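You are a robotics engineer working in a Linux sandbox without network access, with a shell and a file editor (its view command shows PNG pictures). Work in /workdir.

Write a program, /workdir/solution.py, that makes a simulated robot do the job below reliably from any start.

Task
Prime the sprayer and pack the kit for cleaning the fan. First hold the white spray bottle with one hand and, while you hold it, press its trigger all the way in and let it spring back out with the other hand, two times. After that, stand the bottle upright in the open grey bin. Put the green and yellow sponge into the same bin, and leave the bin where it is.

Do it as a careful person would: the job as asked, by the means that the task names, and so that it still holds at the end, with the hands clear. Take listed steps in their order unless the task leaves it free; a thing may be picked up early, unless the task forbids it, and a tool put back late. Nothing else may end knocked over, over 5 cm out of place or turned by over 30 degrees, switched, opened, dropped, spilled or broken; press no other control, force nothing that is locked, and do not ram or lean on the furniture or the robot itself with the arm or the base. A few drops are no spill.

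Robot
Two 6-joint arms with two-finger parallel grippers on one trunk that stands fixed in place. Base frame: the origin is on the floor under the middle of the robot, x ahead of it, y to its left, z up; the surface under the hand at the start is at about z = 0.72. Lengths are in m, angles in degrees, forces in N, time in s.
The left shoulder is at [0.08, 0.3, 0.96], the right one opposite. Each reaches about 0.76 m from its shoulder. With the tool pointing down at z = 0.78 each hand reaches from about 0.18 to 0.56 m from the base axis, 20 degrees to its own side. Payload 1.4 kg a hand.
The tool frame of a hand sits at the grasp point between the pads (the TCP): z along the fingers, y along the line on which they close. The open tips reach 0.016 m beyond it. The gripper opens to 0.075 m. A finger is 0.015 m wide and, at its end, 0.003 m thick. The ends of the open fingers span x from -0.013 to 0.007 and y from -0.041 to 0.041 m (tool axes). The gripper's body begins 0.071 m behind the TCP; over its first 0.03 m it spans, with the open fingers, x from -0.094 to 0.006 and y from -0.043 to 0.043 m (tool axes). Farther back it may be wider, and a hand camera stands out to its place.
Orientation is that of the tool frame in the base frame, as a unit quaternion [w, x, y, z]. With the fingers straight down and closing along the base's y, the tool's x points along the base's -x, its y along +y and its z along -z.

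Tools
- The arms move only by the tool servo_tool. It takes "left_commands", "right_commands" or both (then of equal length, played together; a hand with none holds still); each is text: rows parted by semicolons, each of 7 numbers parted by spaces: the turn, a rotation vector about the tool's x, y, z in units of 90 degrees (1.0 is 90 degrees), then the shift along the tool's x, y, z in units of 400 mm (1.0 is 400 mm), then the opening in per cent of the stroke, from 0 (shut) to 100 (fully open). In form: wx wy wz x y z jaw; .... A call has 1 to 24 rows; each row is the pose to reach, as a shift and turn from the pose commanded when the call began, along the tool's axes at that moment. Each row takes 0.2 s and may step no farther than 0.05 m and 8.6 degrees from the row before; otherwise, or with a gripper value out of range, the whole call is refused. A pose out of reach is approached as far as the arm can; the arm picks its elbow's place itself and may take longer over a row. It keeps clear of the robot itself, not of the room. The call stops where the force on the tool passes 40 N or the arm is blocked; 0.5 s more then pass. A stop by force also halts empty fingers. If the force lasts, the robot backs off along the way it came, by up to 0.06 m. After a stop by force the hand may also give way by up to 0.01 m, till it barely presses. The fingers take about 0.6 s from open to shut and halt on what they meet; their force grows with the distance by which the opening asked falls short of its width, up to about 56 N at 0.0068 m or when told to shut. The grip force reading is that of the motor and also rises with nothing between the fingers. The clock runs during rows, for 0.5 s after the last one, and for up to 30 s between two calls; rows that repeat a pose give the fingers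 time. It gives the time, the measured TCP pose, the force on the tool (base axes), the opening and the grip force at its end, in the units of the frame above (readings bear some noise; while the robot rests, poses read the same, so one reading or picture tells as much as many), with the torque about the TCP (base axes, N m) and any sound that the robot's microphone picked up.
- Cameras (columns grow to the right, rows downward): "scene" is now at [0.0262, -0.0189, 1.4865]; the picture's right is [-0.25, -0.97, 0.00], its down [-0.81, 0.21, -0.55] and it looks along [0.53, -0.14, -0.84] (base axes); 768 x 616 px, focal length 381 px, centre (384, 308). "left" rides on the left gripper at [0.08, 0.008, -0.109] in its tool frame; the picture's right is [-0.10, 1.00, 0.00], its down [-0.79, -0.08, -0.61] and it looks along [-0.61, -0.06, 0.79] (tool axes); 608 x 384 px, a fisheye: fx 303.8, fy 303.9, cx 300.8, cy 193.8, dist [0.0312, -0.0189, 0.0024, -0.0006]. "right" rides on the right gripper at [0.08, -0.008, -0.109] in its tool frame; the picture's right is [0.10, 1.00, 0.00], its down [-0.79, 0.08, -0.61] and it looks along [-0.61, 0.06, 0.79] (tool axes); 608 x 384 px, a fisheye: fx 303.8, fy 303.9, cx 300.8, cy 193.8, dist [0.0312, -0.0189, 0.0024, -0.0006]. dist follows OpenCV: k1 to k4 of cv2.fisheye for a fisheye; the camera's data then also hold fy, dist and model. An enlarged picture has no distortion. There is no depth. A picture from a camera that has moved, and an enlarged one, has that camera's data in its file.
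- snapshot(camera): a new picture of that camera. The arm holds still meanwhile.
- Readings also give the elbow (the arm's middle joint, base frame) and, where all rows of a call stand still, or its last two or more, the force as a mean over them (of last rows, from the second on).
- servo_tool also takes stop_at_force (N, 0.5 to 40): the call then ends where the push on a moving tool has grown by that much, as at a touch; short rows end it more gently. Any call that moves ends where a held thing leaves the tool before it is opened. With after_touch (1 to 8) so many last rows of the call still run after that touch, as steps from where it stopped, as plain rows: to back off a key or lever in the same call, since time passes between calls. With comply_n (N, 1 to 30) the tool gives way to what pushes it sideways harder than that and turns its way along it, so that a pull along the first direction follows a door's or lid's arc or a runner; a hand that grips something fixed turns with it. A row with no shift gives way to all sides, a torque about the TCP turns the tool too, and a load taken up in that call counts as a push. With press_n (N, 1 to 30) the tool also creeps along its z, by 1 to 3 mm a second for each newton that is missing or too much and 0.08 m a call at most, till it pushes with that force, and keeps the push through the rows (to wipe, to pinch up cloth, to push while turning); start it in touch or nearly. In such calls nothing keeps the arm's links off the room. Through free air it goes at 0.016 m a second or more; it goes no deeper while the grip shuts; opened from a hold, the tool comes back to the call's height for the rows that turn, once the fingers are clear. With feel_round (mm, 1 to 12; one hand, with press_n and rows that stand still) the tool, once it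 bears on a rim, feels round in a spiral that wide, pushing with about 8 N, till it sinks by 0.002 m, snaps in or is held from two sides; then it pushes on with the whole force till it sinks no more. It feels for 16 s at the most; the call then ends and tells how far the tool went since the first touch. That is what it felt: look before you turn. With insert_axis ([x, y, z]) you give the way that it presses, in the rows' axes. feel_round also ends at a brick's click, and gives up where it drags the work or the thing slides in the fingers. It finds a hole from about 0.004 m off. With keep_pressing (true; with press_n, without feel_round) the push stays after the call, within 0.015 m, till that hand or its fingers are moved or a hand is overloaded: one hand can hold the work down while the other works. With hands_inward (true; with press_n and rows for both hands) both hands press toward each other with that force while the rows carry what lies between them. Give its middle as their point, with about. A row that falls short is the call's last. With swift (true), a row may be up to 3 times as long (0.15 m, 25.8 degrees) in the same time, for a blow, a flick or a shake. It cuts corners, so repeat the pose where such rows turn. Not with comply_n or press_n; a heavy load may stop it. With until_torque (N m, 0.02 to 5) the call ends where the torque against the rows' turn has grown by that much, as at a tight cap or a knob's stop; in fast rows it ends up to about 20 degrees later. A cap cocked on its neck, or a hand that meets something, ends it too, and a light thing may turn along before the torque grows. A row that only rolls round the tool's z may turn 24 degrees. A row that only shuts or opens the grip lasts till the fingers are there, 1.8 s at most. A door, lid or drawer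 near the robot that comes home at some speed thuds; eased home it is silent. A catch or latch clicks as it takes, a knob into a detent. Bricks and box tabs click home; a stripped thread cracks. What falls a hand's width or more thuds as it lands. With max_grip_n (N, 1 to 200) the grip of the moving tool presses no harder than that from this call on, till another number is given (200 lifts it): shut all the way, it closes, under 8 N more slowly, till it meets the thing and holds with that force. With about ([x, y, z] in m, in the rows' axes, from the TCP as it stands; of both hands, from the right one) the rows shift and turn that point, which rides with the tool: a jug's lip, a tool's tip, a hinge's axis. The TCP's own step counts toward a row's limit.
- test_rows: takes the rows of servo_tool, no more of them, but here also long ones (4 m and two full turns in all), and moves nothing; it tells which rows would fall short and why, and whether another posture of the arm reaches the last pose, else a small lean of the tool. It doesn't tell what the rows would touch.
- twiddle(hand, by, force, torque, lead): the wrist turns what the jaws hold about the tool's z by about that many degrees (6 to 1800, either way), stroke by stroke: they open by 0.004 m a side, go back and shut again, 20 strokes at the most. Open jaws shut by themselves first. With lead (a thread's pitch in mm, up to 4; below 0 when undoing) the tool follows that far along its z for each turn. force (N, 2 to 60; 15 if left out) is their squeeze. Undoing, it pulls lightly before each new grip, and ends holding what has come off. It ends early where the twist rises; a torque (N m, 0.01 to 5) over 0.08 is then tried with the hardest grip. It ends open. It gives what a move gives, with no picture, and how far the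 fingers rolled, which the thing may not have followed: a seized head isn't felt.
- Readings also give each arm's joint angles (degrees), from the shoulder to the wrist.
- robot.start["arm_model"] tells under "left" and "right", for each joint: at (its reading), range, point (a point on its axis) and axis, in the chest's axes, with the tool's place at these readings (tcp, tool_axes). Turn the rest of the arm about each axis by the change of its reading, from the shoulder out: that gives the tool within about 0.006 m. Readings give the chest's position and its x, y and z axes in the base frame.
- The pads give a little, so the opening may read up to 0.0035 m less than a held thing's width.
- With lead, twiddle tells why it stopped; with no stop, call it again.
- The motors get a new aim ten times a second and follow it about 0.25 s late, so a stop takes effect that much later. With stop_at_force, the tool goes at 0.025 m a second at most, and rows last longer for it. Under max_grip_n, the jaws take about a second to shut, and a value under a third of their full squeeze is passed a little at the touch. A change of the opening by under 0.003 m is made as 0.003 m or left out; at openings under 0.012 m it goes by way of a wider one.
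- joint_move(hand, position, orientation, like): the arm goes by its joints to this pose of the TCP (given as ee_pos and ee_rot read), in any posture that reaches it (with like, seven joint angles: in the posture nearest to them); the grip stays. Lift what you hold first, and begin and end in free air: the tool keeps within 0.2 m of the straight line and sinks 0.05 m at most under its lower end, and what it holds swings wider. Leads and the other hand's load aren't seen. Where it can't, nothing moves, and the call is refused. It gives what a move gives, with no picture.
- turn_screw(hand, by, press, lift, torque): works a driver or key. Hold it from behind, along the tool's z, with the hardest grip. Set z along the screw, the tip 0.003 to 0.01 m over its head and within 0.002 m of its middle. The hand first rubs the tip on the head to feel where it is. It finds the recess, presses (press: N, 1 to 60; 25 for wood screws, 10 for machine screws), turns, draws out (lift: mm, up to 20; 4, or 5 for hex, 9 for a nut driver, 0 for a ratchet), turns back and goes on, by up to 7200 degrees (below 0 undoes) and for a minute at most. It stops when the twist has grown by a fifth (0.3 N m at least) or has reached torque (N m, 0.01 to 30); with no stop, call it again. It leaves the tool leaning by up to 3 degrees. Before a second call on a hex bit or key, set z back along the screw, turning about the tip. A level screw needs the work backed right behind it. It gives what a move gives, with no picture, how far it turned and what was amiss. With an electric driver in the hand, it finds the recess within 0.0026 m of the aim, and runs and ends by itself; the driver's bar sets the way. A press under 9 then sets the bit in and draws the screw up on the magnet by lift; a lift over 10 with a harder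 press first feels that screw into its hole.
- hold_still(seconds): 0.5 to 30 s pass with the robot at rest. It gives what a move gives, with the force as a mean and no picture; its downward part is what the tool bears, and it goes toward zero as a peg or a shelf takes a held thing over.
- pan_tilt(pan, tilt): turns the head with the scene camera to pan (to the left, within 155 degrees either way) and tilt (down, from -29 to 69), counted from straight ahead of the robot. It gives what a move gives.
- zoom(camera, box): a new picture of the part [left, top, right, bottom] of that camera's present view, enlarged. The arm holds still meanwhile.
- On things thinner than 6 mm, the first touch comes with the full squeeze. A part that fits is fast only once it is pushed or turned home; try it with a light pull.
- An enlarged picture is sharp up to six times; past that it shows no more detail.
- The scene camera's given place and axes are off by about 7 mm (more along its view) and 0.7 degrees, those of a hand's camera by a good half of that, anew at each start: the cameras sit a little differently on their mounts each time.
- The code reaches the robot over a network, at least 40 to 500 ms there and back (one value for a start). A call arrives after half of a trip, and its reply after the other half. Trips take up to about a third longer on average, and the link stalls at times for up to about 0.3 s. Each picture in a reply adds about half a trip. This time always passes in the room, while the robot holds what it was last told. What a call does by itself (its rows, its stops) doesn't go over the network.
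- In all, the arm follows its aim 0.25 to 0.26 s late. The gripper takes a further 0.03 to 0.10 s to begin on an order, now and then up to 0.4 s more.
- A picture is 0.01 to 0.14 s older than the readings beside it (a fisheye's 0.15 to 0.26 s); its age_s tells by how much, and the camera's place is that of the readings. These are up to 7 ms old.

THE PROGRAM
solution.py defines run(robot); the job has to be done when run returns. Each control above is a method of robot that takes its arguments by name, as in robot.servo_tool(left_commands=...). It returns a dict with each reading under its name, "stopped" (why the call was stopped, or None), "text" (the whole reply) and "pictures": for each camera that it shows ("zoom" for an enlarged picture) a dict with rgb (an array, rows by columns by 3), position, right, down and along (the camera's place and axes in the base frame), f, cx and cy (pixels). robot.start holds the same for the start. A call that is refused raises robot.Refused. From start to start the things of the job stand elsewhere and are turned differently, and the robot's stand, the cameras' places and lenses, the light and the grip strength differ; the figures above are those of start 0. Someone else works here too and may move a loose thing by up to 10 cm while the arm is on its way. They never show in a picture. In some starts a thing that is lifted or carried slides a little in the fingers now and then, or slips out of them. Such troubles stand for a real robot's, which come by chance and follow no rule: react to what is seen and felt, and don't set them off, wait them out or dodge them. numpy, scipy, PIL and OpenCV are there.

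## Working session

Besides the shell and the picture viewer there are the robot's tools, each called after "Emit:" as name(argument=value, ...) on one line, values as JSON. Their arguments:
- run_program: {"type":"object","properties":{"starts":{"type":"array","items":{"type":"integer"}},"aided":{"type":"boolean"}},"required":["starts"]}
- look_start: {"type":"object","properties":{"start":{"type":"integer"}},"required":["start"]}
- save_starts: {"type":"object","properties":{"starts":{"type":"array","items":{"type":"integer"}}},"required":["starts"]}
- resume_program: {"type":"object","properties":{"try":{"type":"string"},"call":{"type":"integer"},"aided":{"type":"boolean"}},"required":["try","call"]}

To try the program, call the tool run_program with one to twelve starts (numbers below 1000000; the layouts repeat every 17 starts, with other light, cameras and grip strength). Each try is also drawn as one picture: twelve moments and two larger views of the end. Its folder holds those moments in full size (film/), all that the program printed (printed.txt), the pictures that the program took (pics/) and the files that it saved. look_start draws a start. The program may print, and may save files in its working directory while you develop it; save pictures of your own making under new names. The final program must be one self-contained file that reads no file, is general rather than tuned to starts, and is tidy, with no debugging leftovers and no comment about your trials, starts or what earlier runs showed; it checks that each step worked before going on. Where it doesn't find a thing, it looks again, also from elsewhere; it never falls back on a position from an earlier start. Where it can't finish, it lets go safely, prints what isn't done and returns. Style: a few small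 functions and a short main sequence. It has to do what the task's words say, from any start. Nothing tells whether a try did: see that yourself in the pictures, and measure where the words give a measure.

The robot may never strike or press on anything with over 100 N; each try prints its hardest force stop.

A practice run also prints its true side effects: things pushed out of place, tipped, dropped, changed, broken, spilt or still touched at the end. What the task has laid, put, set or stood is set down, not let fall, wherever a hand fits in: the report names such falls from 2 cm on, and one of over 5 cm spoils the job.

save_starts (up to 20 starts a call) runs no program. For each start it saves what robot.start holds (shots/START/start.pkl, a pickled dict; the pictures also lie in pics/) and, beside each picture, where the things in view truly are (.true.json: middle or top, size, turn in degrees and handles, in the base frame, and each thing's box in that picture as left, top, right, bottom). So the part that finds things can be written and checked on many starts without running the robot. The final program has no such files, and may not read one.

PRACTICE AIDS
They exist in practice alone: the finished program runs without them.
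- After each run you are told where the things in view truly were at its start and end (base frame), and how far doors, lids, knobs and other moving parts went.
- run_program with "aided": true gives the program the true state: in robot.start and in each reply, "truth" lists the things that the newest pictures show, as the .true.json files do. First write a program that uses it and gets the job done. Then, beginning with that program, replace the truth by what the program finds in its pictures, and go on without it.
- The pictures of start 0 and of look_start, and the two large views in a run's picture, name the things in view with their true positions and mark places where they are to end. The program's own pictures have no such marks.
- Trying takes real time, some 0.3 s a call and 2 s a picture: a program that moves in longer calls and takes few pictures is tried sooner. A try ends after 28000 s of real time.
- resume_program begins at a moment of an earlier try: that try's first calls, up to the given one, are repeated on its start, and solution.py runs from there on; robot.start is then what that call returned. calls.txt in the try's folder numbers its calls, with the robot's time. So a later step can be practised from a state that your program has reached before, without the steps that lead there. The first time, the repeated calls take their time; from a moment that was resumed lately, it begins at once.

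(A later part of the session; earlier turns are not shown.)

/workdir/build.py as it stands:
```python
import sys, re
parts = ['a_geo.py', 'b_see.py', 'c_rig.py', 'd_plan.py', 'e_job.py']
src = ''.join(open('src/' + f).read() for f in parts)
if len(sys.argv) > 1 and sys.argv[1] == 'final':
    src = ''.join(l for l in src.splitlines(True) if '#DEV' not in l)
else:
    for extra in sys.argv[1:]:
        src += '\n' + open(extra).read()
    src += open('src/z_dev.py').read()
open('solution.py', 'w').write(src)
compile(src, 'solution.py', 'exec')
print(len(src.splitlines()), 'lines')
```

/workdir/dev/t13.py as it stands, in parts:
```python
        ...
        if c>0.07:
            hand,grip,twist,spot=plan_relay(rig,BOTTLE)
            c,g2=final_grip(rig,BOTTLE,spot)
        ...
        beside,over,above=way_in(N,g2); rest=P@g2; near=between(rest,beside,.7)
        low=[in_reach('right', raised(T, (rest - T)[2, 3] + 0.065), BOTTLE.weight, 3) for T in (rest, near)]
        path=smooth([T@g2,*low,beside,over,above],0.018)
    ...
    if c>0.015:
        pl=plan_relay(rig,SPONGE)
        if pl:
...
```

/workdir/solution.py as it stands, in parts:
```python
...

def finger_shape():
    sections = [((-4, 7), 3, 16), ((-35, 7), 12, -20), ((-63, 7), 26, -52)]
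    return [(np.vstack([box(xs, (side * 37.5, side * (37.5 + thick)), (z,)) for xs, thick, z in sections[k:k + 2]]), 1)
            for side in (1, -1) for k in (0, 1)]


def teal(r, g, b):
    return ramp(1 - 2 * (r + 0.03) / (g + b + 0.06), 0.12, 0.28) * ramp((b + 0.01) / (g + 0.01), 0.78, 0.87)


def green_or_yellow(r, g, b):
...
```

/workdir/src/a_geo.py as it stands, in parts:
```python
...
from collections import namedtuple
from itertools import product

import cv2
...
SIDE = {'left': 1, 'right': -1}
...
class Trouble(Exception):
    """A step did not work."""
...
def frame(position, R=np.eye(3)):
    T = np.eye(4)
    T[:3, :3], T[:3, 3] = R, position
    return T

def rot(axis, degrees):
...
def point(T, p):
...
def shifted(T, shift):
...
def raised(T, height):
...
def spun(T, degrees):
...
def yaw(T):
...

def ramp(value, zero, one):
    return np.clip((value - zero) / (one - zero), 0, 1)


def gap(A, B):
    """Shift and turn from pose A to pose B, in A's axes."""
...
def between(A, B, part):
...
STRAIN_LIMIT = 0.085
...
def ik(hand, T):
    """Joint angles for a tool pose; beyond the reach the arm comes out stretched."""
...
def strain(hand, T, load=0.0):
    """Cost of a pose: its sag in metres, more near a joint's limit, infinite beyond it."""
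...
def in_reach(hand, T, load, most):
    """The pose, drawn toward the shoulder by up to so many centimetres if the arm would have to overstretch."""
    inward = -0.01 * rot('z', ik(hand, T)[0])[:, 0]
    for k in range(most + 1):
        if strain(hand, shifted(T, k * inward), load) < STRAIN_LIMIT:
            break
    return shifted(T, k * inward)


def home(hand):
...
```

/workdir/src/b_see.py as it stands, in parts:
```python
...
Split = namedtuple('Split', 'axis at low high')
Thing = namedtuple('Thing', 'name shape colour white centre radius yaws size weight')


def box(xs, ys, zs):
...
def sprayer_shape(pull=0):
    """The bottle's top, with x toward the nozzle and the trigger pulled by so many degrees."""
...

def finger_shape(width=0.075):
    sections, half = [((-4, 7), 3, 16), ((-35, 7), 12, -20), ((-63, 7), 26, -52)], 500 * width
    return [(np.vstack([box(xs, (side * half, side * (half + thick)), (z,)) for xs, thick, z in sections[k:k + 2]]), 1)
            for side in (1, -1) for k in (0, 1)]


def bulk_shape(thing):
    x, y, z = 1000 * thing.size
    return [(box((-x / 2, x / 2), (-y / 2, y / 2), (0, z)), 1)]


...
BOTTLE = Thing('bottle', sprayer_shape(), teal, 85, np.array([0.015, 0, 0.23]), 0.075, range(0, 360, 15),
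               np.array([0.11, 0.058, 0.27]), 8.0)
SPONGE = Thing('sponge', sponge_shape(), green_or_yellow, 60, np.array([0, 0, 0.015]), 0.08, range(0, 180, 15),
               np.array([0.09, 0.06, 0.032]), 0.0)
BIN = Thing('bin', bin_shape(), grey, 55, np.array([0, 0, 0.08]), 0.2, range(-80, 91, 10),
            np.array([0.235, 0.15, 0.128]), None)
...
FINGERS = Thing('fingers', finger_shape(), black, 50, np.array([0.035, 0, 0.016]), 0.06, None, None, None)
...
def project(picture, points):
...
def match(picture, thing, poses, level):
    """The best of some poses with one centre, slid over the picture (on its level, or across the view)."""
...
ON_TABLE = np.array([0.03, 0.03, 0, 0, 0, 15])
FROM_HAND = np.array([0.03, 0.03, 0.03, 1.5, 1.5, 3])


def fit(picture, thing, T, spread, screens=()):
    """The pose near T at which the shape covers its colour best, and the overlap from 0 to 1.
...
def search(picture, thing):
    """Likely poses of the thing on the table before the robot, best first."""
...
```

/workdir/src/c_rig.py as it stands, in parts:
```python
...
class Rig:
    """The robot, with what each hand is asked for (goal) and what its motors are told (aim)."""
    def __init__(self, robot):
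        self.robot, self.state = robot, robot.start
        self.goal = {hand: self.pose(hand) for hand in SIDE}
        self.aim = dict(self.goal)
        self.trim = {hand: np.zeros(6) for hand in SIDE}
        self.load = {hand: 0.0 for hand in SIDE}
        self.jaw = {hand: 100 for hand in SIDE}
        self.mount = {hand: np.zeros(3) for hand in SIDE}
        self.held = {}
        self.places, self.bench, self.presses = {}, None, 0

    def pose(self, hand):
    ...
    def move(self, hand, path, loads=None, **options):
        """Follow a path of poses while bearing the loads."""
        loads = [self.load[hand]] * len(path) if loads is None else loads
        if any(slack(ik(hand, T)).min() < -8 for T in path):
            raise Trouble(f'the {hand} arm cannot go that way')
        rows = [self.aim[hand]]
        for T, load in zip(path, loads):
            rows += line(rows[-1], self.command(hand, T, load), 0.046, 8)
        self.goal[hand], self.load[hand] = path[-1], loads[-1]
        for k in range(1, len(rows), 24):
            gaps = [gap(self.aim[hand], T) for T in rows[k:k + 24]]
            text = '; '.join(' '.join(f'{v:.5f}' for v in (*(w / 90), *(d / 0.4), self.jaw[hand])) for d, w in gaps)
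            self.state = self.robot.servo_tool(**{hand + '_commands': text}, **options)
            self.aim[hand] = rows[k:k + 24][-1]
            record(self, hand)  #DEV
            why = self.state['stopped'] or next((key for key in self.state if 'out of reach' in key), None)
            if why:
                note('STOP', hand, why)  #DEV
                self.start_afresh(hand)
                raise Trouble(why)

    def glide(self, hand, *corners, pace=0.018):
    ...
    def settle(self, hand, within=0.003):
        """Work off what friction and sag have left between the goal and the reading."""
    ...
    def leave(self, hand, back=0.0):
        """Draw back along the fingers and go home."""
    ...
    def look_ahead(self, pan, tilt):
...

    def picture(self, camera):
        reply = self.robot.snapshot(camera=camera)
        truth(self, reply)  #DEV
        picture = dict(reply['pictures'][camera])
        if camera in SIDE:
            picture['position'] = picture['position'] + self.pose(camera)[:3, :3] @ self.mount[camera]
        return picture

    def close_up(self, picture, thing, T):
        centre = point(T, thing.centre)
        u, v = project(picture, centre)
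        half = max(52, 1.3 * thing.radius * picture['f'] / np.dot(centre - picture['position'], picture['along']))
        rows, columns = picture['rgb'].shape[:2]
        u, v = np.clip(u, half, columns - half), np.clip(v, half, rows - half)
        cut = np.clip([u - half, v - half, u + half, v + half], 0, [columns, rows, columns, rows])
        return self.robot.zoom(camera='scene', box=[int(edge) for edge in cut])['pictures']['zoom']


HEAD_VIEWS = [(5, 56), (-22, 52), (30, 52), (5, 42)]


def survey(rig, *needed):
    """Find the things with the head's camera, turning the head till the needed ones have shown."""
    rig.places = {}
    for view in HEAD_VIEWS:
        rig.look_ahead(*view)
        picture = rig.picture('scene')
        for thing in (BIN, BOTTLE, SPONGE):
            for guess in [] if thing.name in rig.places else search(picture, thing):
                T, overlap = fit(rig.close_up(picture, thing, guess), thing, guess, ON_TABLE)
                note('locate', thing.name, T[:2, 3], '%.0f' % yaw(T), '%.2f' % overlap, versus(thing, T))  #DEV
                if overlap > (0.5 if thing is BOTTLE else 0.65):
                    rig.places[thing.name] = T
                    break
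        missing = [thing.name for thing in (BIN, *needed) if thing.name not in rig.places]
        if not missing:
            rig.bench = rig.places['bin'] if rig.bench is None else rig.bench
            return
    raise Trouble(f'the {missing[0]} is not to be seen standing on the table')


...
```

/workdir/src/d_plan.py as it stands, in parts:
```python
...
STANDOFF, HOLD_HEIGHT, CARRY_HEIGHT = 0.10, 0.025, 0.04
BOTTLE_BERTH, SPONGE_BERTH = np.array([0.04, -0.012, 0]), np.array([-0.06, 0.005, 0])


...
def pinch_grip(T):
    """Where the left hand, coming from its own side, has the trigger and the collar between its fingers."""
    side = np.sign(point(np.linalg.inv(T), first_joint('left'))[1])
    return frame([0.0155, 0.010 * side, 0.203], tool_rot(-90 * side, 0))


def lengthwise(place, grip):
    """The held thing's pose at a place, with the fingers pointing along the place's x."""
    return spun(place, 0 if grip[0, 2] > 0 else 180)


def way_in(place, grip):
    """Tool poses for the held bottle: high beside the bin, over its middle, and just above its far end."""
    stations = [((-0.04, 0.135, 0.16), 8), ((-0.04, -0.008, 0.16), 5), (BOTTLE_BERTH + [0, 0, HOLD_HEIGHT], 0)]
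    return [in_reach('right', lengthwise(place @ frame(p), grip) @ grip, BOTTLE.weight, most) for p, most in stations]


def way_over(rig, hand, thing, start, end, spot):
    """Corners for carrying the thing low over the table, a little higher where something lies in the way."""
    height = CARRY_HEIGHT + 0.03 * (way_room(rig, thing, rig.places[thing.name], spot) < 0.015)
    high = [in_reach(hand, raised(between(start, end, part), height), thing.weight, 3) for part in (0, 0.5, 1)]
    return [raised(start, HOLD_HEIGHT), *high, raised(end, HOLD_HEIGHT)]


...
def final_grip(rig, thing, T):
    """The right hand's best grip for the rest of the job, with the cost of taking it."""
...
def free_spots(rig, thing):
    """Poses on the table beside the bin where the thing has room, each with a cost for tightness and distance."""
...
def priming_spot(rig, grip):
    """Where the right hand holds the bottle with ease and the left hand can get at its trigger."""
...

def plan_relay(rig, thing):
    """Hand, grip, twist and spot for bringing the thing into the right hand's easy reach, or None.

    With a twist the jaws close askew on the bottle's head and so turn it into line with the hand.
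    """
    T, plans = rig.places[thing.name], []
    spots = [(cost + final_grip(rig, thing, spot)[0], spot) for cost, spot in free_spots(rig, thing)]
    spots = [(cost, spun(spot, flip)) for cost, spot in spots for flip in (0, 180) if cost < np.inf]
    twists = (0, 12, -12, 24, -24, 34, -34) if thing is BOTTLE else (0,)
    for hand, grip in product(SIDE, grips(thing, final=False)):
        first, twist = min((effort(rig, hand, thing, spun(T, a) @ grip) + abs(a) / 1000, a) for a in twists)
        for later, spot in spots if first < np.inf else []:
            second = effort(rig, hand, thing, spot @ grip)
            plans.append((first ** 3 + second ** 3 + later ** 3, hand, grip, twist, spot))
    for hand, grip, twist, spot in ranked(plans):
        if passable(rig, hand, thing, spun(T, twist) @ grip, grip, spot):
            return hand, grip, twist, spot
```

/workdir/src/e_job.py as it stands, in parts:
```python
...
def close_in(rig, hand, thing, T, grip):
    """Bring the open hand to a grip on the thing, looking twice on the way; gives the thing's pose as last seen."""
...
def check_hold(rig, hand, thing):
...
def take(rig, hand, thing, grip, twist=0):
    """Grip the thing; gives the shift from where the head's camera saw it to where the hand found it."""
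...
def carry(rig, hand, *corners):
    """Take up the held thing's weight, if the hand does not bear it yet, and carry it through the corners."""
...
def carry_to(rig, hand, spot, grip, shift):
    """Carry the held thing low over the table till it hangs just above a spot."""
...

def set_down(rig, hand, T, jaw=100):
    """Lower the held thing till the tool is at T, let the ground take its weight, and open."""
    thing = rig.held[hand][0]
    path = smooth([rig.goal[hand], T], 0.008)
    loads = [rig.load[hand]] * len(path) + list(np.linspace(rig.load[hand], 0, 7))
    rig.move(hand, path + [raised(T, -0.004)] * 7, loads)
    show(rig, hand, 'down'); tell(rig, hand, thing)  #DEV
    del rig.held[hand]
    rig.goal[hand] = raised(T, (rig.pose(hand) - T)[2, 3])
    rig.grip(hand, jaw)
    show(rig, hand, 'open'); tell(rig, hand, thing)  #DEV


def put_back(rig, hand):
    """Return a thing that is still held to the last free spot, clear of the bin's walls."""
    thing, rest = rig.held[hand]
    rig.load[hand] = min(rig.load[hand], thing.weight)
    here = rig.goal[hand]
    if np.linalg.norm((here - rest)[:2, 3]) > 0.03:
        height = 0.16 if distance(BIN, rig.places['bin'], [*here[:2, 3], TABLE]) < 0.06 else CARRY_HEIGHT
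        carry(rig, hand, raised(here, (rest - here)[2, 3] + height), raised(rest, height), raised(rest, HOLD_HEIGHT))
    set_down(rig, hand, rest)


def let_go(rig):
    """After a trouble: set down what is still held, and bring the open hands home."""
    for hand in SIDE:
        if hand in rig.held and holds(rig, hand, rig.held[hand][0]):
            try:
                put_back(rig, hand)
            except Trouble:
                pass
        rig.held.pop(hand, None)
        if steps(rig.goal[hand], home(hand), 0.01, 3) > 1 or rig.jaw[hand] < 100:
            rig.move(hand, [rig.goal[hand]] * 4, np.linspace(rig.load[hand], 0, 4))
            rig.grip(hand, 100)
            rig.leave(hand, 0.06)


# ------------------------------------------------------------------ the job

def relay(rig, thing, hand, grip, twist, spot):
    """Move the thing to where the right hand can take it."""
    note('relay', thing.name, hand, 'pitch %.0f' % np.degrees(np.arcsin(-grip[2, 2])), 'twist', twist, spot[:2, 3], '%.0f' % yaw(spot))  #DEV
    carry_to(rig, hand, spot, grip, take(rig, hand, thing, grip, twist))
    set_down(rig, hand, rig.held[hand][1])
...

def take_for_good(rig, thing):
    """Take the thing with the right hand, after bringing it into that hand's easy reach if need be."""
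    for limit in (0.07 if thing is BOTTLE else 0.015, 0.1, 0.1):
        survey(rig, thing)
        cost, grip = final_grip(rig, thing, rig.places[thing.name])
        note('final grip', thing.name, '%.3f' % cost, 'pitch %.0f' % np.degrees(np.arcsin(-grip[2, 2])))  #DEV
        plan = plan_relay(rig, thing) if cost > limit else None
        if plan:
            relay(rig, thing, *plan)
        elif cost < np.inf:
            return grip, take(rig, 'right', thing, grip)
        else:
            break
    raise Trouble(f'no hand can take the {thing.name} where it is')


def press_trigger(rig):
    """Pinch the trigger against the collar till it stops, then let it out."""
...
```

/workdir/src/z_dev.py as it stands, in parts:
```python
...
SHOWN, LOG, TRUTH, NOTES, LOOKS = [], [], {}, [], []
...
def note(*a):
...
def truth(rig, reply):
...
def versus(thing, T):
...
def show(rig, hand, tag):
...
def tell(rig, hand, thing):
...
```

View /workdir/tmp/a.png

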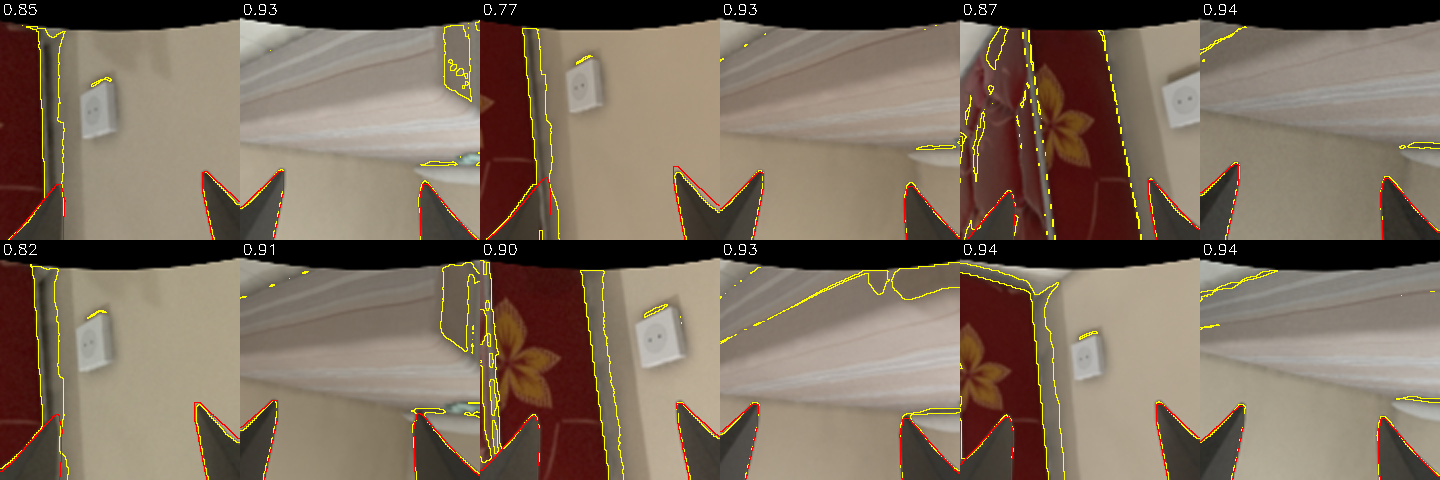

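```bash
cd /workdir && python - <<'E'
def sub(p, *pairs):
    s=open(p).read()
    for a,b in pairs:
        assert s.count(a)==1,(p,a,s.count(a))
        s=s.replace(a,b)
    open(p,'w').write(s)

sub('src/a_geo.py',
('''    """The pose, drawn toward the shoulder by up to so many centimetres if the arm would have to overstretch."""
    inward = -0.01 * rot('z', ik(hand, T)[0])[:, 0]
    for k in range(most + 1):
        if strain(hand, shifted(T, k * inward), load) < STRAIN_LIMIT:
            break
    return shifted(T, k * inward)
''','''    """The pose, drawn toward the robot by up to so many centimetres if the arm would have to overstretch."""
    poses = [shifted(T, [-0.01 * k, 0, 0]) for k in range(most + 1)]
    return next((pose for pose in poses if strain(hand, pose, load) < STRAIN_LIMIT), poses[-1])
'''),
('''def ramp(value''','''def upright(T, about):
    return frame(point(T, about), rot('z', yaw(T))) @ frame(-about)


def ramp(value'''))

sub('src/b_see.py',
('''def finger_shape(width=0.075):
    sections, half = [((-4, 7), 3, 16), ((-35, 7), 12, -20), ((-63, 7), 26, -52)], 500 * width
    return [(np.vstack([box(xs, (side * half, side * (half + thick)), (z,)) for xs, thick, z in sections[k:k + 2]]), 1)
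            for side in (1, -1) for k in (0, 1)]


def bulk_shape(thing):
    x, y, z = 1000 * thing.size
    return [(box((-x / 2, x / 2), (-y / 2, y / 2), (0, z)), 1)]
''','''def finger_shape():
    sections = [((-4, 7), 3, 16), ((-35, 7), 12, -20), ((-63, 7), 26, -52)]
    return [(np.vstack([box(xs, (side * 37.5, side * (37.5 + thick)), (z,)) for xs, thick, z in sections[k:k + 2]]), 1)
            for side in (1, -1) for k in (0, 1)]


def bulk_shape(thing):
    x, y, z = 500 * thing.size
    return [(box((-x, x), (-y, y), (0, 2 * z)), 1)]
'''))

s=open('src/c_rig.py').read()
s=s[:s.index("    def picture(self, camera):")]
s=s.replace("self.mount = {hand: np.zeros(3) for hand in SIDE}","self.mount = {hand: (0.8, np.zeros(3)) for hand in SIDE}")
s=s.replace('''            self.state = self.robot.servo_tool(**{hand + '_commands': text}, **options)
''','''            try:
                self.state = self.robot.servo_tool(**{hand + '_commands': text}, **options)
            except self.robot.Refused as why:
                raise Trouble(why)
''')
s+='''    def picture(self, camera):
        reply = self.robot.snapshot(camera=camera)
        truth(self, reply)  #DEV
        return reply['pictures'][camera]

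    def hand_picture(self, hand):
        """The camera's place is corrected by where the open fingertips have shown most clearly."""
        T, picture = self.pose(hand), self.picture(hand)
        if self.jaw[hand] == 100:
            seen, overlap = fit(picture, FINGERS, T, ON_HAND)
            SHOWN.pop()  #DEV
            if overlap > self.mount[hand][0]:
                self.mount[hand] = overlap, gap(T, seen)[0]
                note('mount', hand, (gap(T, seen)[0] * 1000).round(1), '%.2f' % overlap)  #DEV
        return dict(picture, position=picture['position'] - T[:3, :3] @ self.mount[hand][1])

    def close_up(self, picture, thing, T):
        centre = point(T, thing.centre)
        u, v = project(picture, centre)
        half = max(52, 1.3 * thing.radius * picture['f'] / np.dot(centre - picture['position'], picture['along']))
        rows, columns = picture['rgb'].shape[:2]
        u, v = np.clip(u, half, columns - half), np.clip(v, half, rows - half)
        cut = np.clip([u - half, v - half, u + half, v + half], 0, [columns, rows, columns, rows])
        return self.robot.zoom(camera='scene', box=[int(edge) for edge in cut])['pictures']['zoom']


HEAD_VIEWS = [(5, 56), (-22, 52), (30, 52), (5, 42)]


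def locate(rig, picture, thing):
    """Note the thing's place if it shows in the picture of the head's camera."""
    screens = [(bulk_shape(t), rig.places[t.name]) for t in (BOTTLE, SPONGE) if thing is BIN and t.name in rig.places]
    for guess in search(picture, thing):
        T, overlap = fit(rig.close_up(picture, thing, guess), thing, guess, ON_TABLE, screens)
        note('locate', thing.name, T[:2, 3], '%.0f' % yaw(T), '%.2f' % overlap, versus(thing, T))  #DEV
        if overlap > (0.5 if thing is BOTTLE else 0.6):
            rig.places[thing.name] = T
            return


def survey(rig, *needed):
    """Find the things afresh, turning the head till the bin and the needed ones have shown."""
    rig.places = {}
    for view in HEAD_VIEWS:
        rig.look_ahead(*view)
        picture = rig.picture('scene')
        for thing in (BOTTLE, SPONGE, BIN):
            if thing.name not in rig.places:
                locate(rig, picture, thing)
        missing = [thing.name for thing in (BIN, *needed) if thing.name not in rig.places]
        if not missing:
            rig.bench = rig.places['bin'] if rig.bench is None else rig.bench
            return
    raise Trouble(f'the {missing[0]} is not to be seen standing on the table')


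def sight(rig, hand, thing, T):
    """The thing's pose near T, as the hand's camera sees it; a thing that no hand holds stands upright."""
    picture = rig.hand_picture(hand)
    seen, overlap = fit(picture, thing, match(picture, thing, [T], level=False)[1], FROM_HAND)
    moved = point(seen, thing.centre) - point(T, thing.centre)
    note('sight', hand, thing.name, (moved * 1000).round(), gap(T, seen)[1].round(1), '%.2f' % overlap, versus(thing, seen))  #DEV
    LOOKS.append((hand, thing.name, picture, T, seen, dict(TRUTH), rig.pose(hand), -rig.mount[hand][1]))  #DEV
    if overlap < 0.5 or np.linalg.norm(moved) > 0.045:
        raise Trouble(f'the {thing.name} is not where it was')
    return seen if rig.held else upright(seen, thing.centre)


def trigger_seen_off(rig, T, pull):
    """Whether the left camera clearly shows the trigger at another angle than this one."""
    picture, overlaps = rig.hand_picture('left'), {}
    for angle in (0, FULL_PULL / 2, FULL_PULL):
        model = BOTTLE._replace(shape=sprayer_shape(angle))
        S, overlaps[angle] = fit(picture, model, match(picture, model, [T], level=False)[1], FROM_HAND)
        if angle != pull: SHOWN.pop()  #DEV
        else: at = (1000 * point(np.linalg.inv(S), rig.pose('left')[:3, 3])).round()  #DEV
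    note('trigger', pull, np.array(list(overlaps.values())).round(2), at)  #DEV
    LOOKS.append(('left', 'trigger', picture, T, pull, dict(TRUTH), rig.pose('left'), -rig.mount['left'][1]))  #DEV
    return max(overlaps.values()) > max(0.5, overlaps[pull] + 0.03)
'''
open('src/c_rig.py','w').write(s)
sub('src/b_see.py',
("FROM_HAND = np.array([0.03, 0.03, 0.03, 1.5, 1.5, 3])\n","FROM_HAND = np.array([0.03, 0.03, 0.03, 1.5, 1.5, 3])\nON_HAND = np.array([0.004, 0.004, 0.004, 0, 0, 0])\n"),
("Thing = namedtuple('Thing', 'name shape colour white centre radius yaws size weight')\n","Thing = namedtuple('Thing', 'name shape colour white centre radius yaws size weight')\nFULL_PULL = 20\n"))

sub('src/d_plan.py',
("BOTTLE_BERTH, SPONGE_BERTH = np.array([0.04, -0.012, 0]), np.array([-0.06, 0.005, 0])\n","BOTTLE_BERTH, BIN_FRONT = np.array([0.048, -0.008, 0]), -0.111\n"),
("frame([0.0155, 0.010 * side, 0.203]","frame([0.0155, 0.007 * side, 0.196]"),
("(BOTTLE_BERTH + [0, 0, HOLD_HEIGHT], 0)]","(BOTTLE_BERTH + [0, 0, HOLD_HEIGHT], 1)]"),
("thing.weight, 3) for part in (0, 0.5, 1)]","thing.weight, 4) for part in (0, 0.5, 1)]"),
('''def lengthwise(place, grip):''','''def in_bin(rig, thing):
    """The thing's place in the bin's frame, or None if it is outside."""
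    p = gap(rig.places['bin'], rig.places[thing.name])[0]
    return p if (np.abs(p[:2]) < BIN.size[:2] / 2).all() else None


def sponge_berth(rig):
    """Midway between the bin's front wall and the bottle."""
    bottle = in_bin(rig, BOTTLE)[0] - BOTTLE.size[0] / 2
    return rig.places['bin'] @ frame([np.clip((BIN_FRONT + bottle) / 2, -0.062, -0.05), 0.002, 0])


def lengthwise(place, grip):'''),
('''def plan_relay(rig, thing):
    """Hand, grip, twist and spot for bringing the thing into the right hand's easy reach, or None.
''','''def plan_relay(rig, thing, bound):
    """Hand, grip, twist and spot for bringing the thing to where the final grip costs less than the bound, or None.
'''),
('''    spots = [(cost + final_grip(rig, thing, spot)[0], spot) for cost, spot in free_spots(rig, thing)]
    spots = [(cost, spun(spot, flip)) for cost, spot in spots for flip in (0, 180) if cost < np.inf]
''','''    spots = [(cost, final_grip(rig, thing, spot)[0], spot) for cost, spot in free_spots(rig, thing)]
    spots = [(cost + final, spun(spot, flip)) for cost, final, spot in spots for flip in (0, 180) if final < bound]
'''))

s=open('src/e_job.py').read()
s=s[:s.index("def take_for_good")]
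s+='''def press_trigger(rig, T):
    """Pinch the trigger against the collar till it stops, then let it spring out."""
    width = 1
    for _ in range(4):
        try:
            rig.grip('left', 0, 28)
        except Trouble:
            continue
        finally:  #DEV
            show(rig, 'left', 'pinch'); show(rig, 'right', 'holder'); tell(rig, 'left', BOTTLE)  #DEV
        if abs(rig.width('left') - width) < 0.001:
            break
        width = rig.width('left')
    pressed = 0.034 < width < 0.06 and not trigger_seen_off(rig, T, FULL_PULL)
    rig.grip('left', 100)
    show(rig, 'left', 'unpinch'); tell(rig, 'left', BOTTLE)  #DEV
    check_hold(rig, 'right', BOTTLE)
    if not pressed:
        raise Trouble('the trigger did not go all the way in')
    rig.presses += 1
    if trigger_seen_off(rig, T, 0):
        raise Trouble('the trigger did not spring back')


def prime(rig, grip, shift):
    carry_to(rig, 'right', priming_spot(rig, grip), grip, shift)
    T = rig.pose('right') @ np.linalg.inv(grip)
    note('prime at', T[:3, 3], '%.0f' % yaw(T), ik('left', T @ pinch_grip(T)).round())  #DEV
    T = close_in(rig, 'left', BOTTLE, T, pinch_grip(T))
    while rig.presses < PRESSES:
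        press_trigger(rig, T)
    rig.leave('left', STANDOFF)


def stow_bottle(rig, grip, shift):
    beside, over, above = way_in(shifted(rig.places['bin'], shift), grip)
    rest = rig.held['right'][1]
    if in_bin(rig, BOTTLE) is None:
        low = [raised(T, (rest - T)[2, 3] + 0.065) for T in (rest, between(rest, beside, 0.7))]
        carry(rig, 'right', *(in_reach('right', T, BOTTLE.weight, 4) for T in low), beside, over, above)
    else:
        carry(rig, 'right', raised(rest, HOLD_HEIGHT), above)
    set_down(rig, 'right', raised(above, -HOLD_HEIGHT))
    rig.leave('right', STANDOFF)


def stow_sponge(rig, grip, shift):
    end = lengthwise(shifted(sponge_berth(rig), shift), grip) @ grip
    over = shifted(end, [-0.045, 0, 0.16])
    here = rig.goal['right']
    carry(rig, 'right', raised(here, (over - here)[2, 3]), over, raised(end, 0.07))
    rig.settle('right')
    set_down(rig, 'right', raised(end, 0.006))
    rig.glide('right', raised(rig.goal['right'], 0.05))
    rig.leave('right', STANDOFF)


def advance(rig, thing):
    """Bring the thing into the right hand's easy reach, or from there into the bin."""
    cost, grip = final_grip(rig, thing, rig.places[thing.name])
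    note('final grip', thing.name, '%.3f' % cost, 'pitch %.0f' % np.degrees(np.arcsin(-grip[2, 2])))  #DEV
    awkward = cost > (0.07 if thing is BOTTLE else 0.015) and in_bin(rig, thing) is None
    plan = awkward and plan_relay(rig, thing, 0.75 * cost)
    if plan:
        return relay(rig, thing, *plan)
    if cost == np.inf:
        raise Trouble(f'no hand can take the {thing.name} where it is')
    shift = take(rig, 'right', thing, grip)
    if rig.presses < PRESSES:
        prime(rig, grip, shift)
    (stow_bottle if thing is BOTTLE else stow_sponge)(rig, grip, shift)


def next_thing(rig):
    """What is still to be packed, by a fresh look; the bottle has to leave room for the sponge."""
    survey(rig, BOTTLE)
    place = in_bin(rig, BOTTLE)
    if place is None:
        return BOTTLE
    if 'sponge' not in rig.places:
        survey(rig, BOTTLE, SPONGE)
    if in_bin(rig, SPONGE) is None:
        return SPONGE if place[0] > 0.025 else BOTTLE


def report(rig, why):
    undone = ['the sprayer is not primed'] * (rig.presses < PRESSES)
    undone += [f'the {thing.name} is not seen in the bin' for thing in (BOTTLE, SPONGE)
               if not {'bin', thing.name} <= set(rig.places) or in_bin(rig, thing) is None]
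    print(f'Not done: {", ".join(undone)} (last trouble: {why}).')


def run(robot):
    rig, why = Rig(robot), None
    for _ in range(ROUNDS):
        try:
            let_go(rig)
            thing = next_thing(rig)
            if thing is None:
                return print('Done: the sprayer is primed and stands in the bin with the sponge.')
            advance(rig, thing)
        except Trouble as trouble:
            why = trouble
            note('TROUBLE', why)  #DEV
    with suppress(Trouble):
        let_go(rig)
    report(rig, why)
'''
s=s.replace('''            try:
                put_back(rig, hand)
            except Trouble:
                pass
''','''            with suppress(Trouble):
                put_back(rig, hand)
''').replace('''def set_down(rig, hand, T, jaw=100):''','''def set_down(rig, hand, T):''').replace("rig.grip(hand, jaw)\n","rig.grip(hand, 100)\n")
s=s.replace('''"""After a trouble: set down what is still held, and bring the open hands home."""''','''"""Set down what is still held, and bring the open hands home."""''')
s=s.replace('''# ------------------------------------------------------------------ the job

''','''# ------------------------------------------------------------------ the job

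PRESSES, ROUNDS = 2, 14


''')
open('src/e_job.py','w').write(s)
sub('src/a_geo.py',("from itertools import product\n","from contextlib import suppress\nfrom itertools import product\n"))
sub('dev/t13.py',("plan_relay(rig,BOTTLE)","plan_relay(rig,BOTTLE,.75*c)"),("plan_relay(rig,SPONGE)","plan_relay(rig,SPONGE,.75*c)"),("BOTTLE.weight, 3)","BOTTLE.weight, 4)"))
E
python build.py; (python dev/t13.py 0 > tmp/p0.txt & python dev/t13.py 1 > tmp/p1.txt; wait); sort -n tmp/p0.txt tmp/p1.txt
```

```text
1045 lines
 0 inf l p35 tw  0 0.073|[-0.08   0.375]   90 0.053 p45 |prime [ 0.559 -0.04 ] 60 0.063 [-35. 139.   5.] stow 0.076 clear 0.032 |sp inf l p55 0.000 [-0.08   0.225] -15 0.000 13s
 1 inf l p45 tw  0 0.064|[-0.11   0.325]  -90 0.049 p45 |prime [0.469 0.035] -90 0.051 [-64. 144.  64.] stow 0.068 clear 0.032 |sp 0.000 5s
 2 inf l p45 tw 34 0.029|[0.04  0.225]  -90 0.055 p45 |prime [0.469 0.035] -90 0.051 [-64. 144.  64.] stow 0.060 clear 0.023 |sp inf r p85 0.005 [-0.08  0.25] -120 0.010 9s
 3 inf l p30 tw 12 0.071|[-0.11  0.4 ]   90 0.052 p45 |prime [0.559 0.01 ] 30 0.073 [ -7. 127. -53.] stow 0.075 clear 0.032 |sp 0.003 7s
 4 inf l p45 tw 24 0.036|[-0.08   0.175]  -15 0.037 p45 |prime [ 0.459 -0.04 ] 90 0.043 [-69. 135.  69.] stow 0.058 clear 0.030 |sp 0.000 9s
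 5 inf l p45 tw  0 0.059|[-0.11  0.35] -165 0.084 p30 |prime [ 0.609 -0.015] -120 0.080 [-32. 131.   2.] stow 0.087 clear 0.029 |sp inf l p55 0.000 [-0.08   0.225] 165 0.000 3s
 6 0.079 l p45 tw  0 0.039|[-0.08  0.2 ]  180 0.044 p45 |prime [ 0.459 -0.065] -90 0.041 [-72. 121.  72.] stow 0.058 clear 0.023 |sp 0.000 7s
 7 inf l p45 tw  0 0.047|[-0.08  0.15]  180 0.059 p40 |prime [0.469 0.01 ] -90 0.051 [-66. 138.  66.] stow 0.073 clear 0.011 |sp inf l p55 0.000 [-0.02  0.25] 30 0.000 4s
 8 inf l p40 tw  0 0.041|[0.04 0.2 ]   90 0.051 p40 |prime [0.489 0.01 ] 90 0.052 [-60. 143.  60.] stow 0.065 clear 0.030 |sp inf l p75 0.000 [-0.08   0.225] 45 0.000 12s
 9 inf l p45 tw 24 0.033|[-0.08  0.3 ] -165 0.061 p40 |prime [0.519 0.035] -105 0.064 [-48. 150.  33.] stow 0.072 clear 0.026 |sp inf l p85 0.011 [-0.05  0.2 ] 30 0.000 8s
10 inf l p45 tw  0 0.045|[-0.08   0.325] -150 0.076 p40 |prime [0.469 0.135] -150 0.077 [ 14. 154. -74.] stow 0.081 clear 0.032 |sp 0.020 r p55 0.019 [-0.05  0.2 ] -15 0.000 5s
11 inf l p45 tw  0 0.053|[-0.08  0.35]    0 0.056 p40 |prime [ 0.569 -0.065] 60 0.065 [-38. 133.   8.] stow 0.068 clear 0.029 |sp 0.000 4s
12 0.077 l p40 tw 24 0.042|[-0.08  0.35]  180 0.056 p40 |prime [ 0.539 -0.04 ] -105 0.057 [-53. 133.  38.] stow 0.068 clear 0.031 |sp inf l p65 0.000 [-0.08  0.2 ] 165 0.000 10s
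13 inf l p45 tw  0 0.039|[-0.08   0.325]    0 0.045 p45 |prime [ 0.519 -0.09 ] 75 0.049 [-57. 131.  42.] stow 0.058 clear 0.031 |sp 0.027 l p55 0.000 [-0.02  0.2 ] 165 0.000 16s
14 0.071 l p45 tw-12 0.040|[-0.08  0.3 ]  180 0.046 p45 |prime [ 0.519 -0.04 ] -105 0.053 [-56. 136.  41.] stow 0.059 clear 0.031 |sp inf l p55 0.000 [-0.02  0.2 ] -15 0.000 12s
15 0.080 l p45 tw  0 0.052|[-0.08   0.325]  180 0.047 p45 |prime [ 0.339 -0.04 ] -105 0.046 [-88. 150.  73.] stow 0.058 clear 0.031 |sp 0.000 6s
16 0.088 l p45 tw-12 0.046|[-0.08   0.175]  -15 0.037 p45 |prime [ 0.519 -0.09 ] 75 0.049 [-57. 131.  42.] stow 0.058 clear 0.031 |sp 0.028 l p75 0.000 [-0.08  0.3 ] -120 0.000 14s
```

```bash
cd /workdir && python - <<'E'
exec(open('dev/sub.py').read()) if False else None
open('dev/sub.py','w').write('''def sub(p, *pairs):
    s=open(p).read()
    for a,b in pairs:
        assert s.count(a)==1,(p,a,s.count(a))
        s=s.replace(a,b)
    open(p,'w').write(s)
''')
exec(open('dev/sub.py').read())
sub('src/e_job.py',
('''    rig, why = Rig(robot), None
''','''    rig, why = Rig(robot), None
    with suppress(Trouble):
        for hand in SIDE:
            rig.leave(hand)
            rig.hand_picture(hand)
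'''))
E
python build.py
```

```text
1049 lines
```

Emit:
run_program(starts=[1,2,5,6,7,8,9,10], aided=true)

```text
start 1: the program ran to its end; ended at 260 s after 171 calls; force stops 0; side effects: none; picture: runs/022_start1/film.png
truly, at the start (base frame, m): spray bottle middle [0.55, 0.149, 0.855], turned 161.0 degrees; spray bottle trigger middle [0.585, 0.137, 0.945], turned to -0.0 degrees (shut 0.0, open 20.0); parts bin middle [0.549, -0.29, 0.784], turned -90.0 degrees; sponge middle [0.524, -0.109, 0.736]
truly, at the end (base frame, m): spray bottle middle [0.602, -0.288, 0.861], turned 0.0 degrees; spray bottle trigger middle [0.559, -0.289, 0.949], turned to -0.0 degrees (shut 0.0, open 20.0); parts bin middle [0.555, -0.292, 0.783], turned -89.0 degrees; sponge middle [0.502, -0.297, 0.757]
truly, parts that move: spray bottle trigger turns from 0 (shut) to 20 (open) degrees: -0 at the start, -0 to 20 on the way, -0 at the end; fan rotor turns from 0 (shut) to 360 (open) degrees: 0 at the start, 0 to 0 on the way, 0 at the end; light switch rocker turns from -7 (shut) to 7 (open) degrees: 7 at the start, 7 to 7 on the way, 7 at the end
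Done: the sprayer is primed and stands in the bin with the sponge.

start 2: the program ran to its end; ended at 250 s after 128 calls; force stops 0; side effects: none; picture: runs/022_start2/film.png
truly, at the start (base frame, m): spray bottle middle [0.37, 0.361, 0.855], turned 100.0 degrees; spray bottle trigger middle [0.377, 0.324, 0.945], turned to -0.0 degrees (shut 0.0, open 20.0); parts bin middle [0.399, -0.14, 0.784], turned -90.0 degrees; sponge middle [0.31, 0.106, 0.736]; pivot nut middle [0.6, 0.221, 0.723], turned -70.0 degrees; pivot bolt middle [0.583, 0.189, 0.725], turned -93.0 degrees; speed knob middle [0.576, 0.15, 0.737], turned -50.0 degrees; swing cord toggle middle [0.661, -0.1, 0.725], turned -98.0 degrees; cross-head screwdriver middle [0.725, -0.044, 0.733], turned 93.0 degrees; mains cord middle [0.7, -0.079, 0.732]; front guard middle [0.793, 0.229, 0.93], turned 18.0 degrees; fan rotor middle [0.815, 0.228, 0.899], turned to 0.0 degrees (shut 0.0, open 360.0)
truly, at the end (base frame, m): spray bottle middle [0.438, -0.137, 0.863], turned -3.0 degrees; spray bottle trigger middle [0.399, -0.141, 0.952], turned to -0.0 degrees (shut 0.0, open 20.0); parts bin middle [0.4, -0.141, 0.785], turned -89.0 degrees; sponge middle [0.343, -0.149, 0.743]
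truly, parts that move: spray bottle trigger turns from 0 (shut) to 20 (open) degrees: -0 at the start, -0 to 20 on the way, -0 at the end; fan rotor turns from 0 (shut) to 360 (open) degrees: 0 at the start, 0 to 0 on the way, 0 at the end; clamp screw turns from 0 (shut) to 1440 (open) degrees: 720 at the start, 720 to 720 on the way, 720 at the end
Done: the sprayer is primed and stands in the bin with the sponge.

start 5: the program ran to its end; ended at 230 s after 154 calls; force stops 0; side effects: none; picture: runs/022_start5/film.png
truly, at the start (base frame, m): spray bottle middle [0.567, 0.289, 0.855], turned 27.0 degrees; spray bottle trigger middle [0.534, 0.272, 0.945], turned to -0.0 degrees (shut 0.0, open 20.0); parts bin middle [0.599, -0.19, 0.784], turned -90.0 degrees; sponge middle [0.502, 0.03, 0.736]; pivot bolt middle [0.783, 0.139, 0.725], turned -93.0 degrees
truly, at the end (base frame, m): spray bottle middle [0.646, -0.204, 0.861], turned 3.0 degrees; spray bottle trigger middle [0.603, -0.207, 0.949], turned to -0.0 degrees (shut 0.0, open 20.0); parts bin middle [0.6, -0.189, 0.782], turned -90.0 degrees; sponge middle [0.555, -0.188, 0.74]
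truly, parts that move: spray bottle trigger turns from 0 (shut) to 20 (open) degrees: -0 at the start, -0 to 20 on the way, -0 at the end; clamp screw turns from 0 (shut) to 1440 (open) degrees: 720 at the start, 720 to 720 on the way, 720 at the end
Done: the sprayer is primed and stands in the bin with the sponge.

start 6: the program ran to its end; ended at 182 s after 107 calls; force stops 0; side effects: none; picture: runs/022_start6/film.png
truly, at the start (base frame, m): spray bottle middle [0.323, 0.23, 0.855], turned 14.0 degrees; spray bottle trigger middle [0.287, 0.221, 0.945], turned to -0.0 degrees (shut 0.0, open 20.0); parts bin middle [0.449, -0.24, 0.784], turned -90.0 degrees; sponge middle [0.459, 0.088, 0.736]; pivot nut middle [0.65, 0.121, 0.723], turned -70.0 degrees; pivot bolt middle [0.633, 0.089, 0.725], turned -93.0 degrees; swing cord toggle middle [0.711, -0.2, 0.725], turned -98.0 degrees; speed knob middle [0.626, 0.05, 0.737], turned -50.0 degrees; cross-head screwdriver middle [0.775, -0.144, 0.733], turned 93.0 degrees; mains cord middle [0.75, -0.179, 0.732]
truly, at the end (base frame, m): spray bottle middle [0.505, -0.229, 0.864], turned -3.0 degrees; spray bottle trigger middle [0.463, -0.232, 0.951], turned to -0.0 degrees (shut 0.0, open 20.0); parts bin middle [0.467, -0.235, 0.785], turned -92.0 degrees; sponge middle [0.459, 0.088, 0.736]; speed knob middle [0.626, 0.05, 0.737], turned -50.0 degrees; pivot bolt middle [0.633, 0.089, 0.725], turned -93.0 degrees; plate screw middle [0.624, 0.14, 0.722], turned 133.0 degrees; pivot nut middle [0.65, 0.121, 0.723], turned -70.0 degrees; plate screw middle [0.635, 0.159, 0.722], turned -32.0 degrees; plate screw middle [0.64, 0.147, 0.722], turned 88.0 degrees; plate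 screw middle [0.645, 0.155, 0.722], turned 75.0 degrees; plate screw middle [0.645, 0.164, 0.722], turned 67.0 degrees; plate screw middle [0.649, 0.176, 0.722], turned 18.0 degrees; front guard middle [0.843, 0.129, 0.93], turned 18.0 degrees; fan rotor middle [0.865, 0.128, 0.899], turned to 0.0 degrees (shut 0.0, open 360.0); cross-head screwdriver middle [0.775, -0.144, 0.733], turned 93.0 degrees
truly, parts that move: spray bottle trigger turns from 0 (shut) to 20 (open) degrees: -0 at the start, -0 to 20 on the way, -0 at the end; fan rotor turns from 0 (shut) to 360 (open) degrees: 0 at the start, 0 to 0 on the way, 0 at the end
Not done: the sponge is not seen in the bin (last trouble: the right hand is caught).

start 7: the program ran to its end; ended at 218 s after 131 calls; force stops 0; side effects: none; picture: runs/022_start7/film.png
truly, at the start (base frame, m): spray bottle middle [0.547, 0.263, 0.855], turned 46.0 degrees; spray bottle trigger middle [0.522, 0.237, 0.945], turned to -0.0 degrees (shut 0.0, open 20.0); parts bin middle [0.549, -0.14, 0.784], turned -90.0 degrees; sponge middle [0.545, 0.121, 0.736]; pivot bolt middle [0.733, 0.189, 0.725], turned -93.0 degrees; speed knob middle [0.726, 0.15, 0.737], turned -50.0 degrees
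truly, at the end (base frame, m): spray bottle middle [0.591, -0.165, 0.861], turned 4.0 degrees; spray bottle trigger middle [0.551, -0.169, 0.95], turned to -0.0 degrees (shut 0.0, open 20.0); parts bin middle [0.549, -0.143, 0.783], turned -88.0 degrees; sponge middle [0.499, -0.149, 0.741]
truly, parts that move: spray bottle trigger turns from 0 (shut) to 20 (open) degrees: -0 at the start, -0 to 20 on the way, -0 at the end; fan rotor turns from 0 (shut) to 360 (open) degrees: 0 at the start, 0 to 0 on the way, 0 at the end
Done: the sprayer is primed and stands in the bin with the sponge.

start 8: the program ran to its end; ended at 241 s after 128 calls; force stops 0; side effects: none; picture: runs/022_start8/film.png
truly, at the start (base frame, m): spray bottle middle [0.511, 0.343, 0.855], turned 68.0 degrees; spray bottle trigger middle [0.497, 0.309, 0.945], turned to -0.0 degrees (shut 0.0, open 20.0); parts bin middle [0.449, -0.19, 0.784], turned -90.0 degrees; sponge middle [0.352, 0.034, 0.736]; swing cord toggle middle [0.711, -0.15, 0.725], turned -98.0 degrees; pivot bolt middle [0.633, 0.139, 0.725], turned -93.0 degrees; pivot nut middle [0.65, 0.171, 0.723], turned -70.0 degrees; speed knob middle [0.626, 0.1, 0.737], turned -50.0 degrees; cross-head screwdriver middle [0.775, -0.094, 0.733], turned 93.0 degrees; mains cord middle [0.75, -0.129, 0.732]
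truly, at the end (base frame, m): spray bottle middle [0.496, -0.207, 0.862], turned -1.0 degrees; spray bottle trigger middle [0.453, -0.211, 0.949], turned to -0.0 degrees (shut 0.0, open 20.0); parts bin middle [0.45, -0.19, 0.783], turned -90.0 degrees; sponge middle [0.406, -0.193, 0.741]
truly, parts that move: spray bottle trigger turns from 0 (shut) to 20 (open) degrees: -0 at the start, -0 to 20 on the way, -0 at the end; fan rotor turns from 0 (shut) to 360 (open) degrees: 0 at the start, 0 to 0 on the way, 0 at the end
Done: the sprayer is primed and stands in the bin with the sponge.

start 9: the program ran to its end; ended at 229 s after 137 calls; force stops 0; side effects: none; picture: runs/022_start9/film.png
truly, at the start (base frame, m): spray bottle middle [0.382, 0.317, 0.855], turned -71.0 degrees; spray bottle trigger middle [0.37, 0.352, 0.945], turned to -0.0 degrees (shut 0.0, open 20.0); parts bin middle [0.449, -0.14, 0.784], turned -90.0 degrees; sponge middle [0.37, 0.018, 0.736]; pivot nut middle [0.65, 0.221, 0.723], turned -70.0 degrees; pivot bolt middle [0.633, 0.189, 0.725], turned -93.0 degrees; speed knob middle [0.626, 0.15, 0.737], turned -50.0 degrees; front guard middle [0.843, 0.229, 0.93], turned 18.0 degrees; fan rotor middle [0.865, 0.228, 0.899], turned to 0.0 degrees (shut 0.0, open 360.0); cross-head screwdriver middle [0.775, -0.044, 0.733], turned 93.0 degrees
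truly, at the end (base frame, m): spray bottle middle [0.476, -0.134, 0.859], turned 2.0 degrees; spray bottle trigger middle [0.44, -0.136, 0.95], turned to -0.0 degrees (shut 0.0, open 20.0); parts bin middle [0.44, -0.131, 0.783], turned -91.0 degrees; sponge middle [0.38, -0.113, 0.757]
truly, parts that move: spray bottle trigger turns from 0 (shut) to 20 (open) degrees: -0 at the start, -0 to 20 on the way, -0 at the end; fan rotor turns from 0 (shut) to 360 (open) degrees: 0 at the start, 0 to 0 on the way, 0 at the end
Done: the sprayer is primed and stands in the bin with the sponge.

start 10: the program ran to its end; ended at 194 s after 127 calls; force stops 0; side effects: none; picture: runs/022_start10/film.png
truly, at the start (base frame, m): spray bottle middle [0.49, 0.332, 0.855], turned 47.0 degrees; spray bottle trigger middle [0.465, 0.305, 0.945], turned to -0.0 degrees (shut 0.0, open 20.0); parts bin middle [0.549, -0.19, 0.784], turned -90.0 degrees; sponge middle [0.491, 0.002, 0.736]
truly, at the end (base frame, m): spray bottle middle [0.585, -0.19, 0.86], turned 0.0 degrees; spray bottle trigger middle [0.548, -0.191, 0.95], turned to -0.0 degrees (shut 0.0, open 20.0); parts bin middle [0.55, -0.19, 0.783], turned -90.0 degrees; sponge middle [0.487, -0.189, 0.741]
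truly, parts that move: spray bottle trigger turns from 0 (shut) to 20 (open) degrees: -0 at the start, -0 to 20 on the way, -0 at the end
Done: the sprayer is primed and stands in the bin with the sponge.
```

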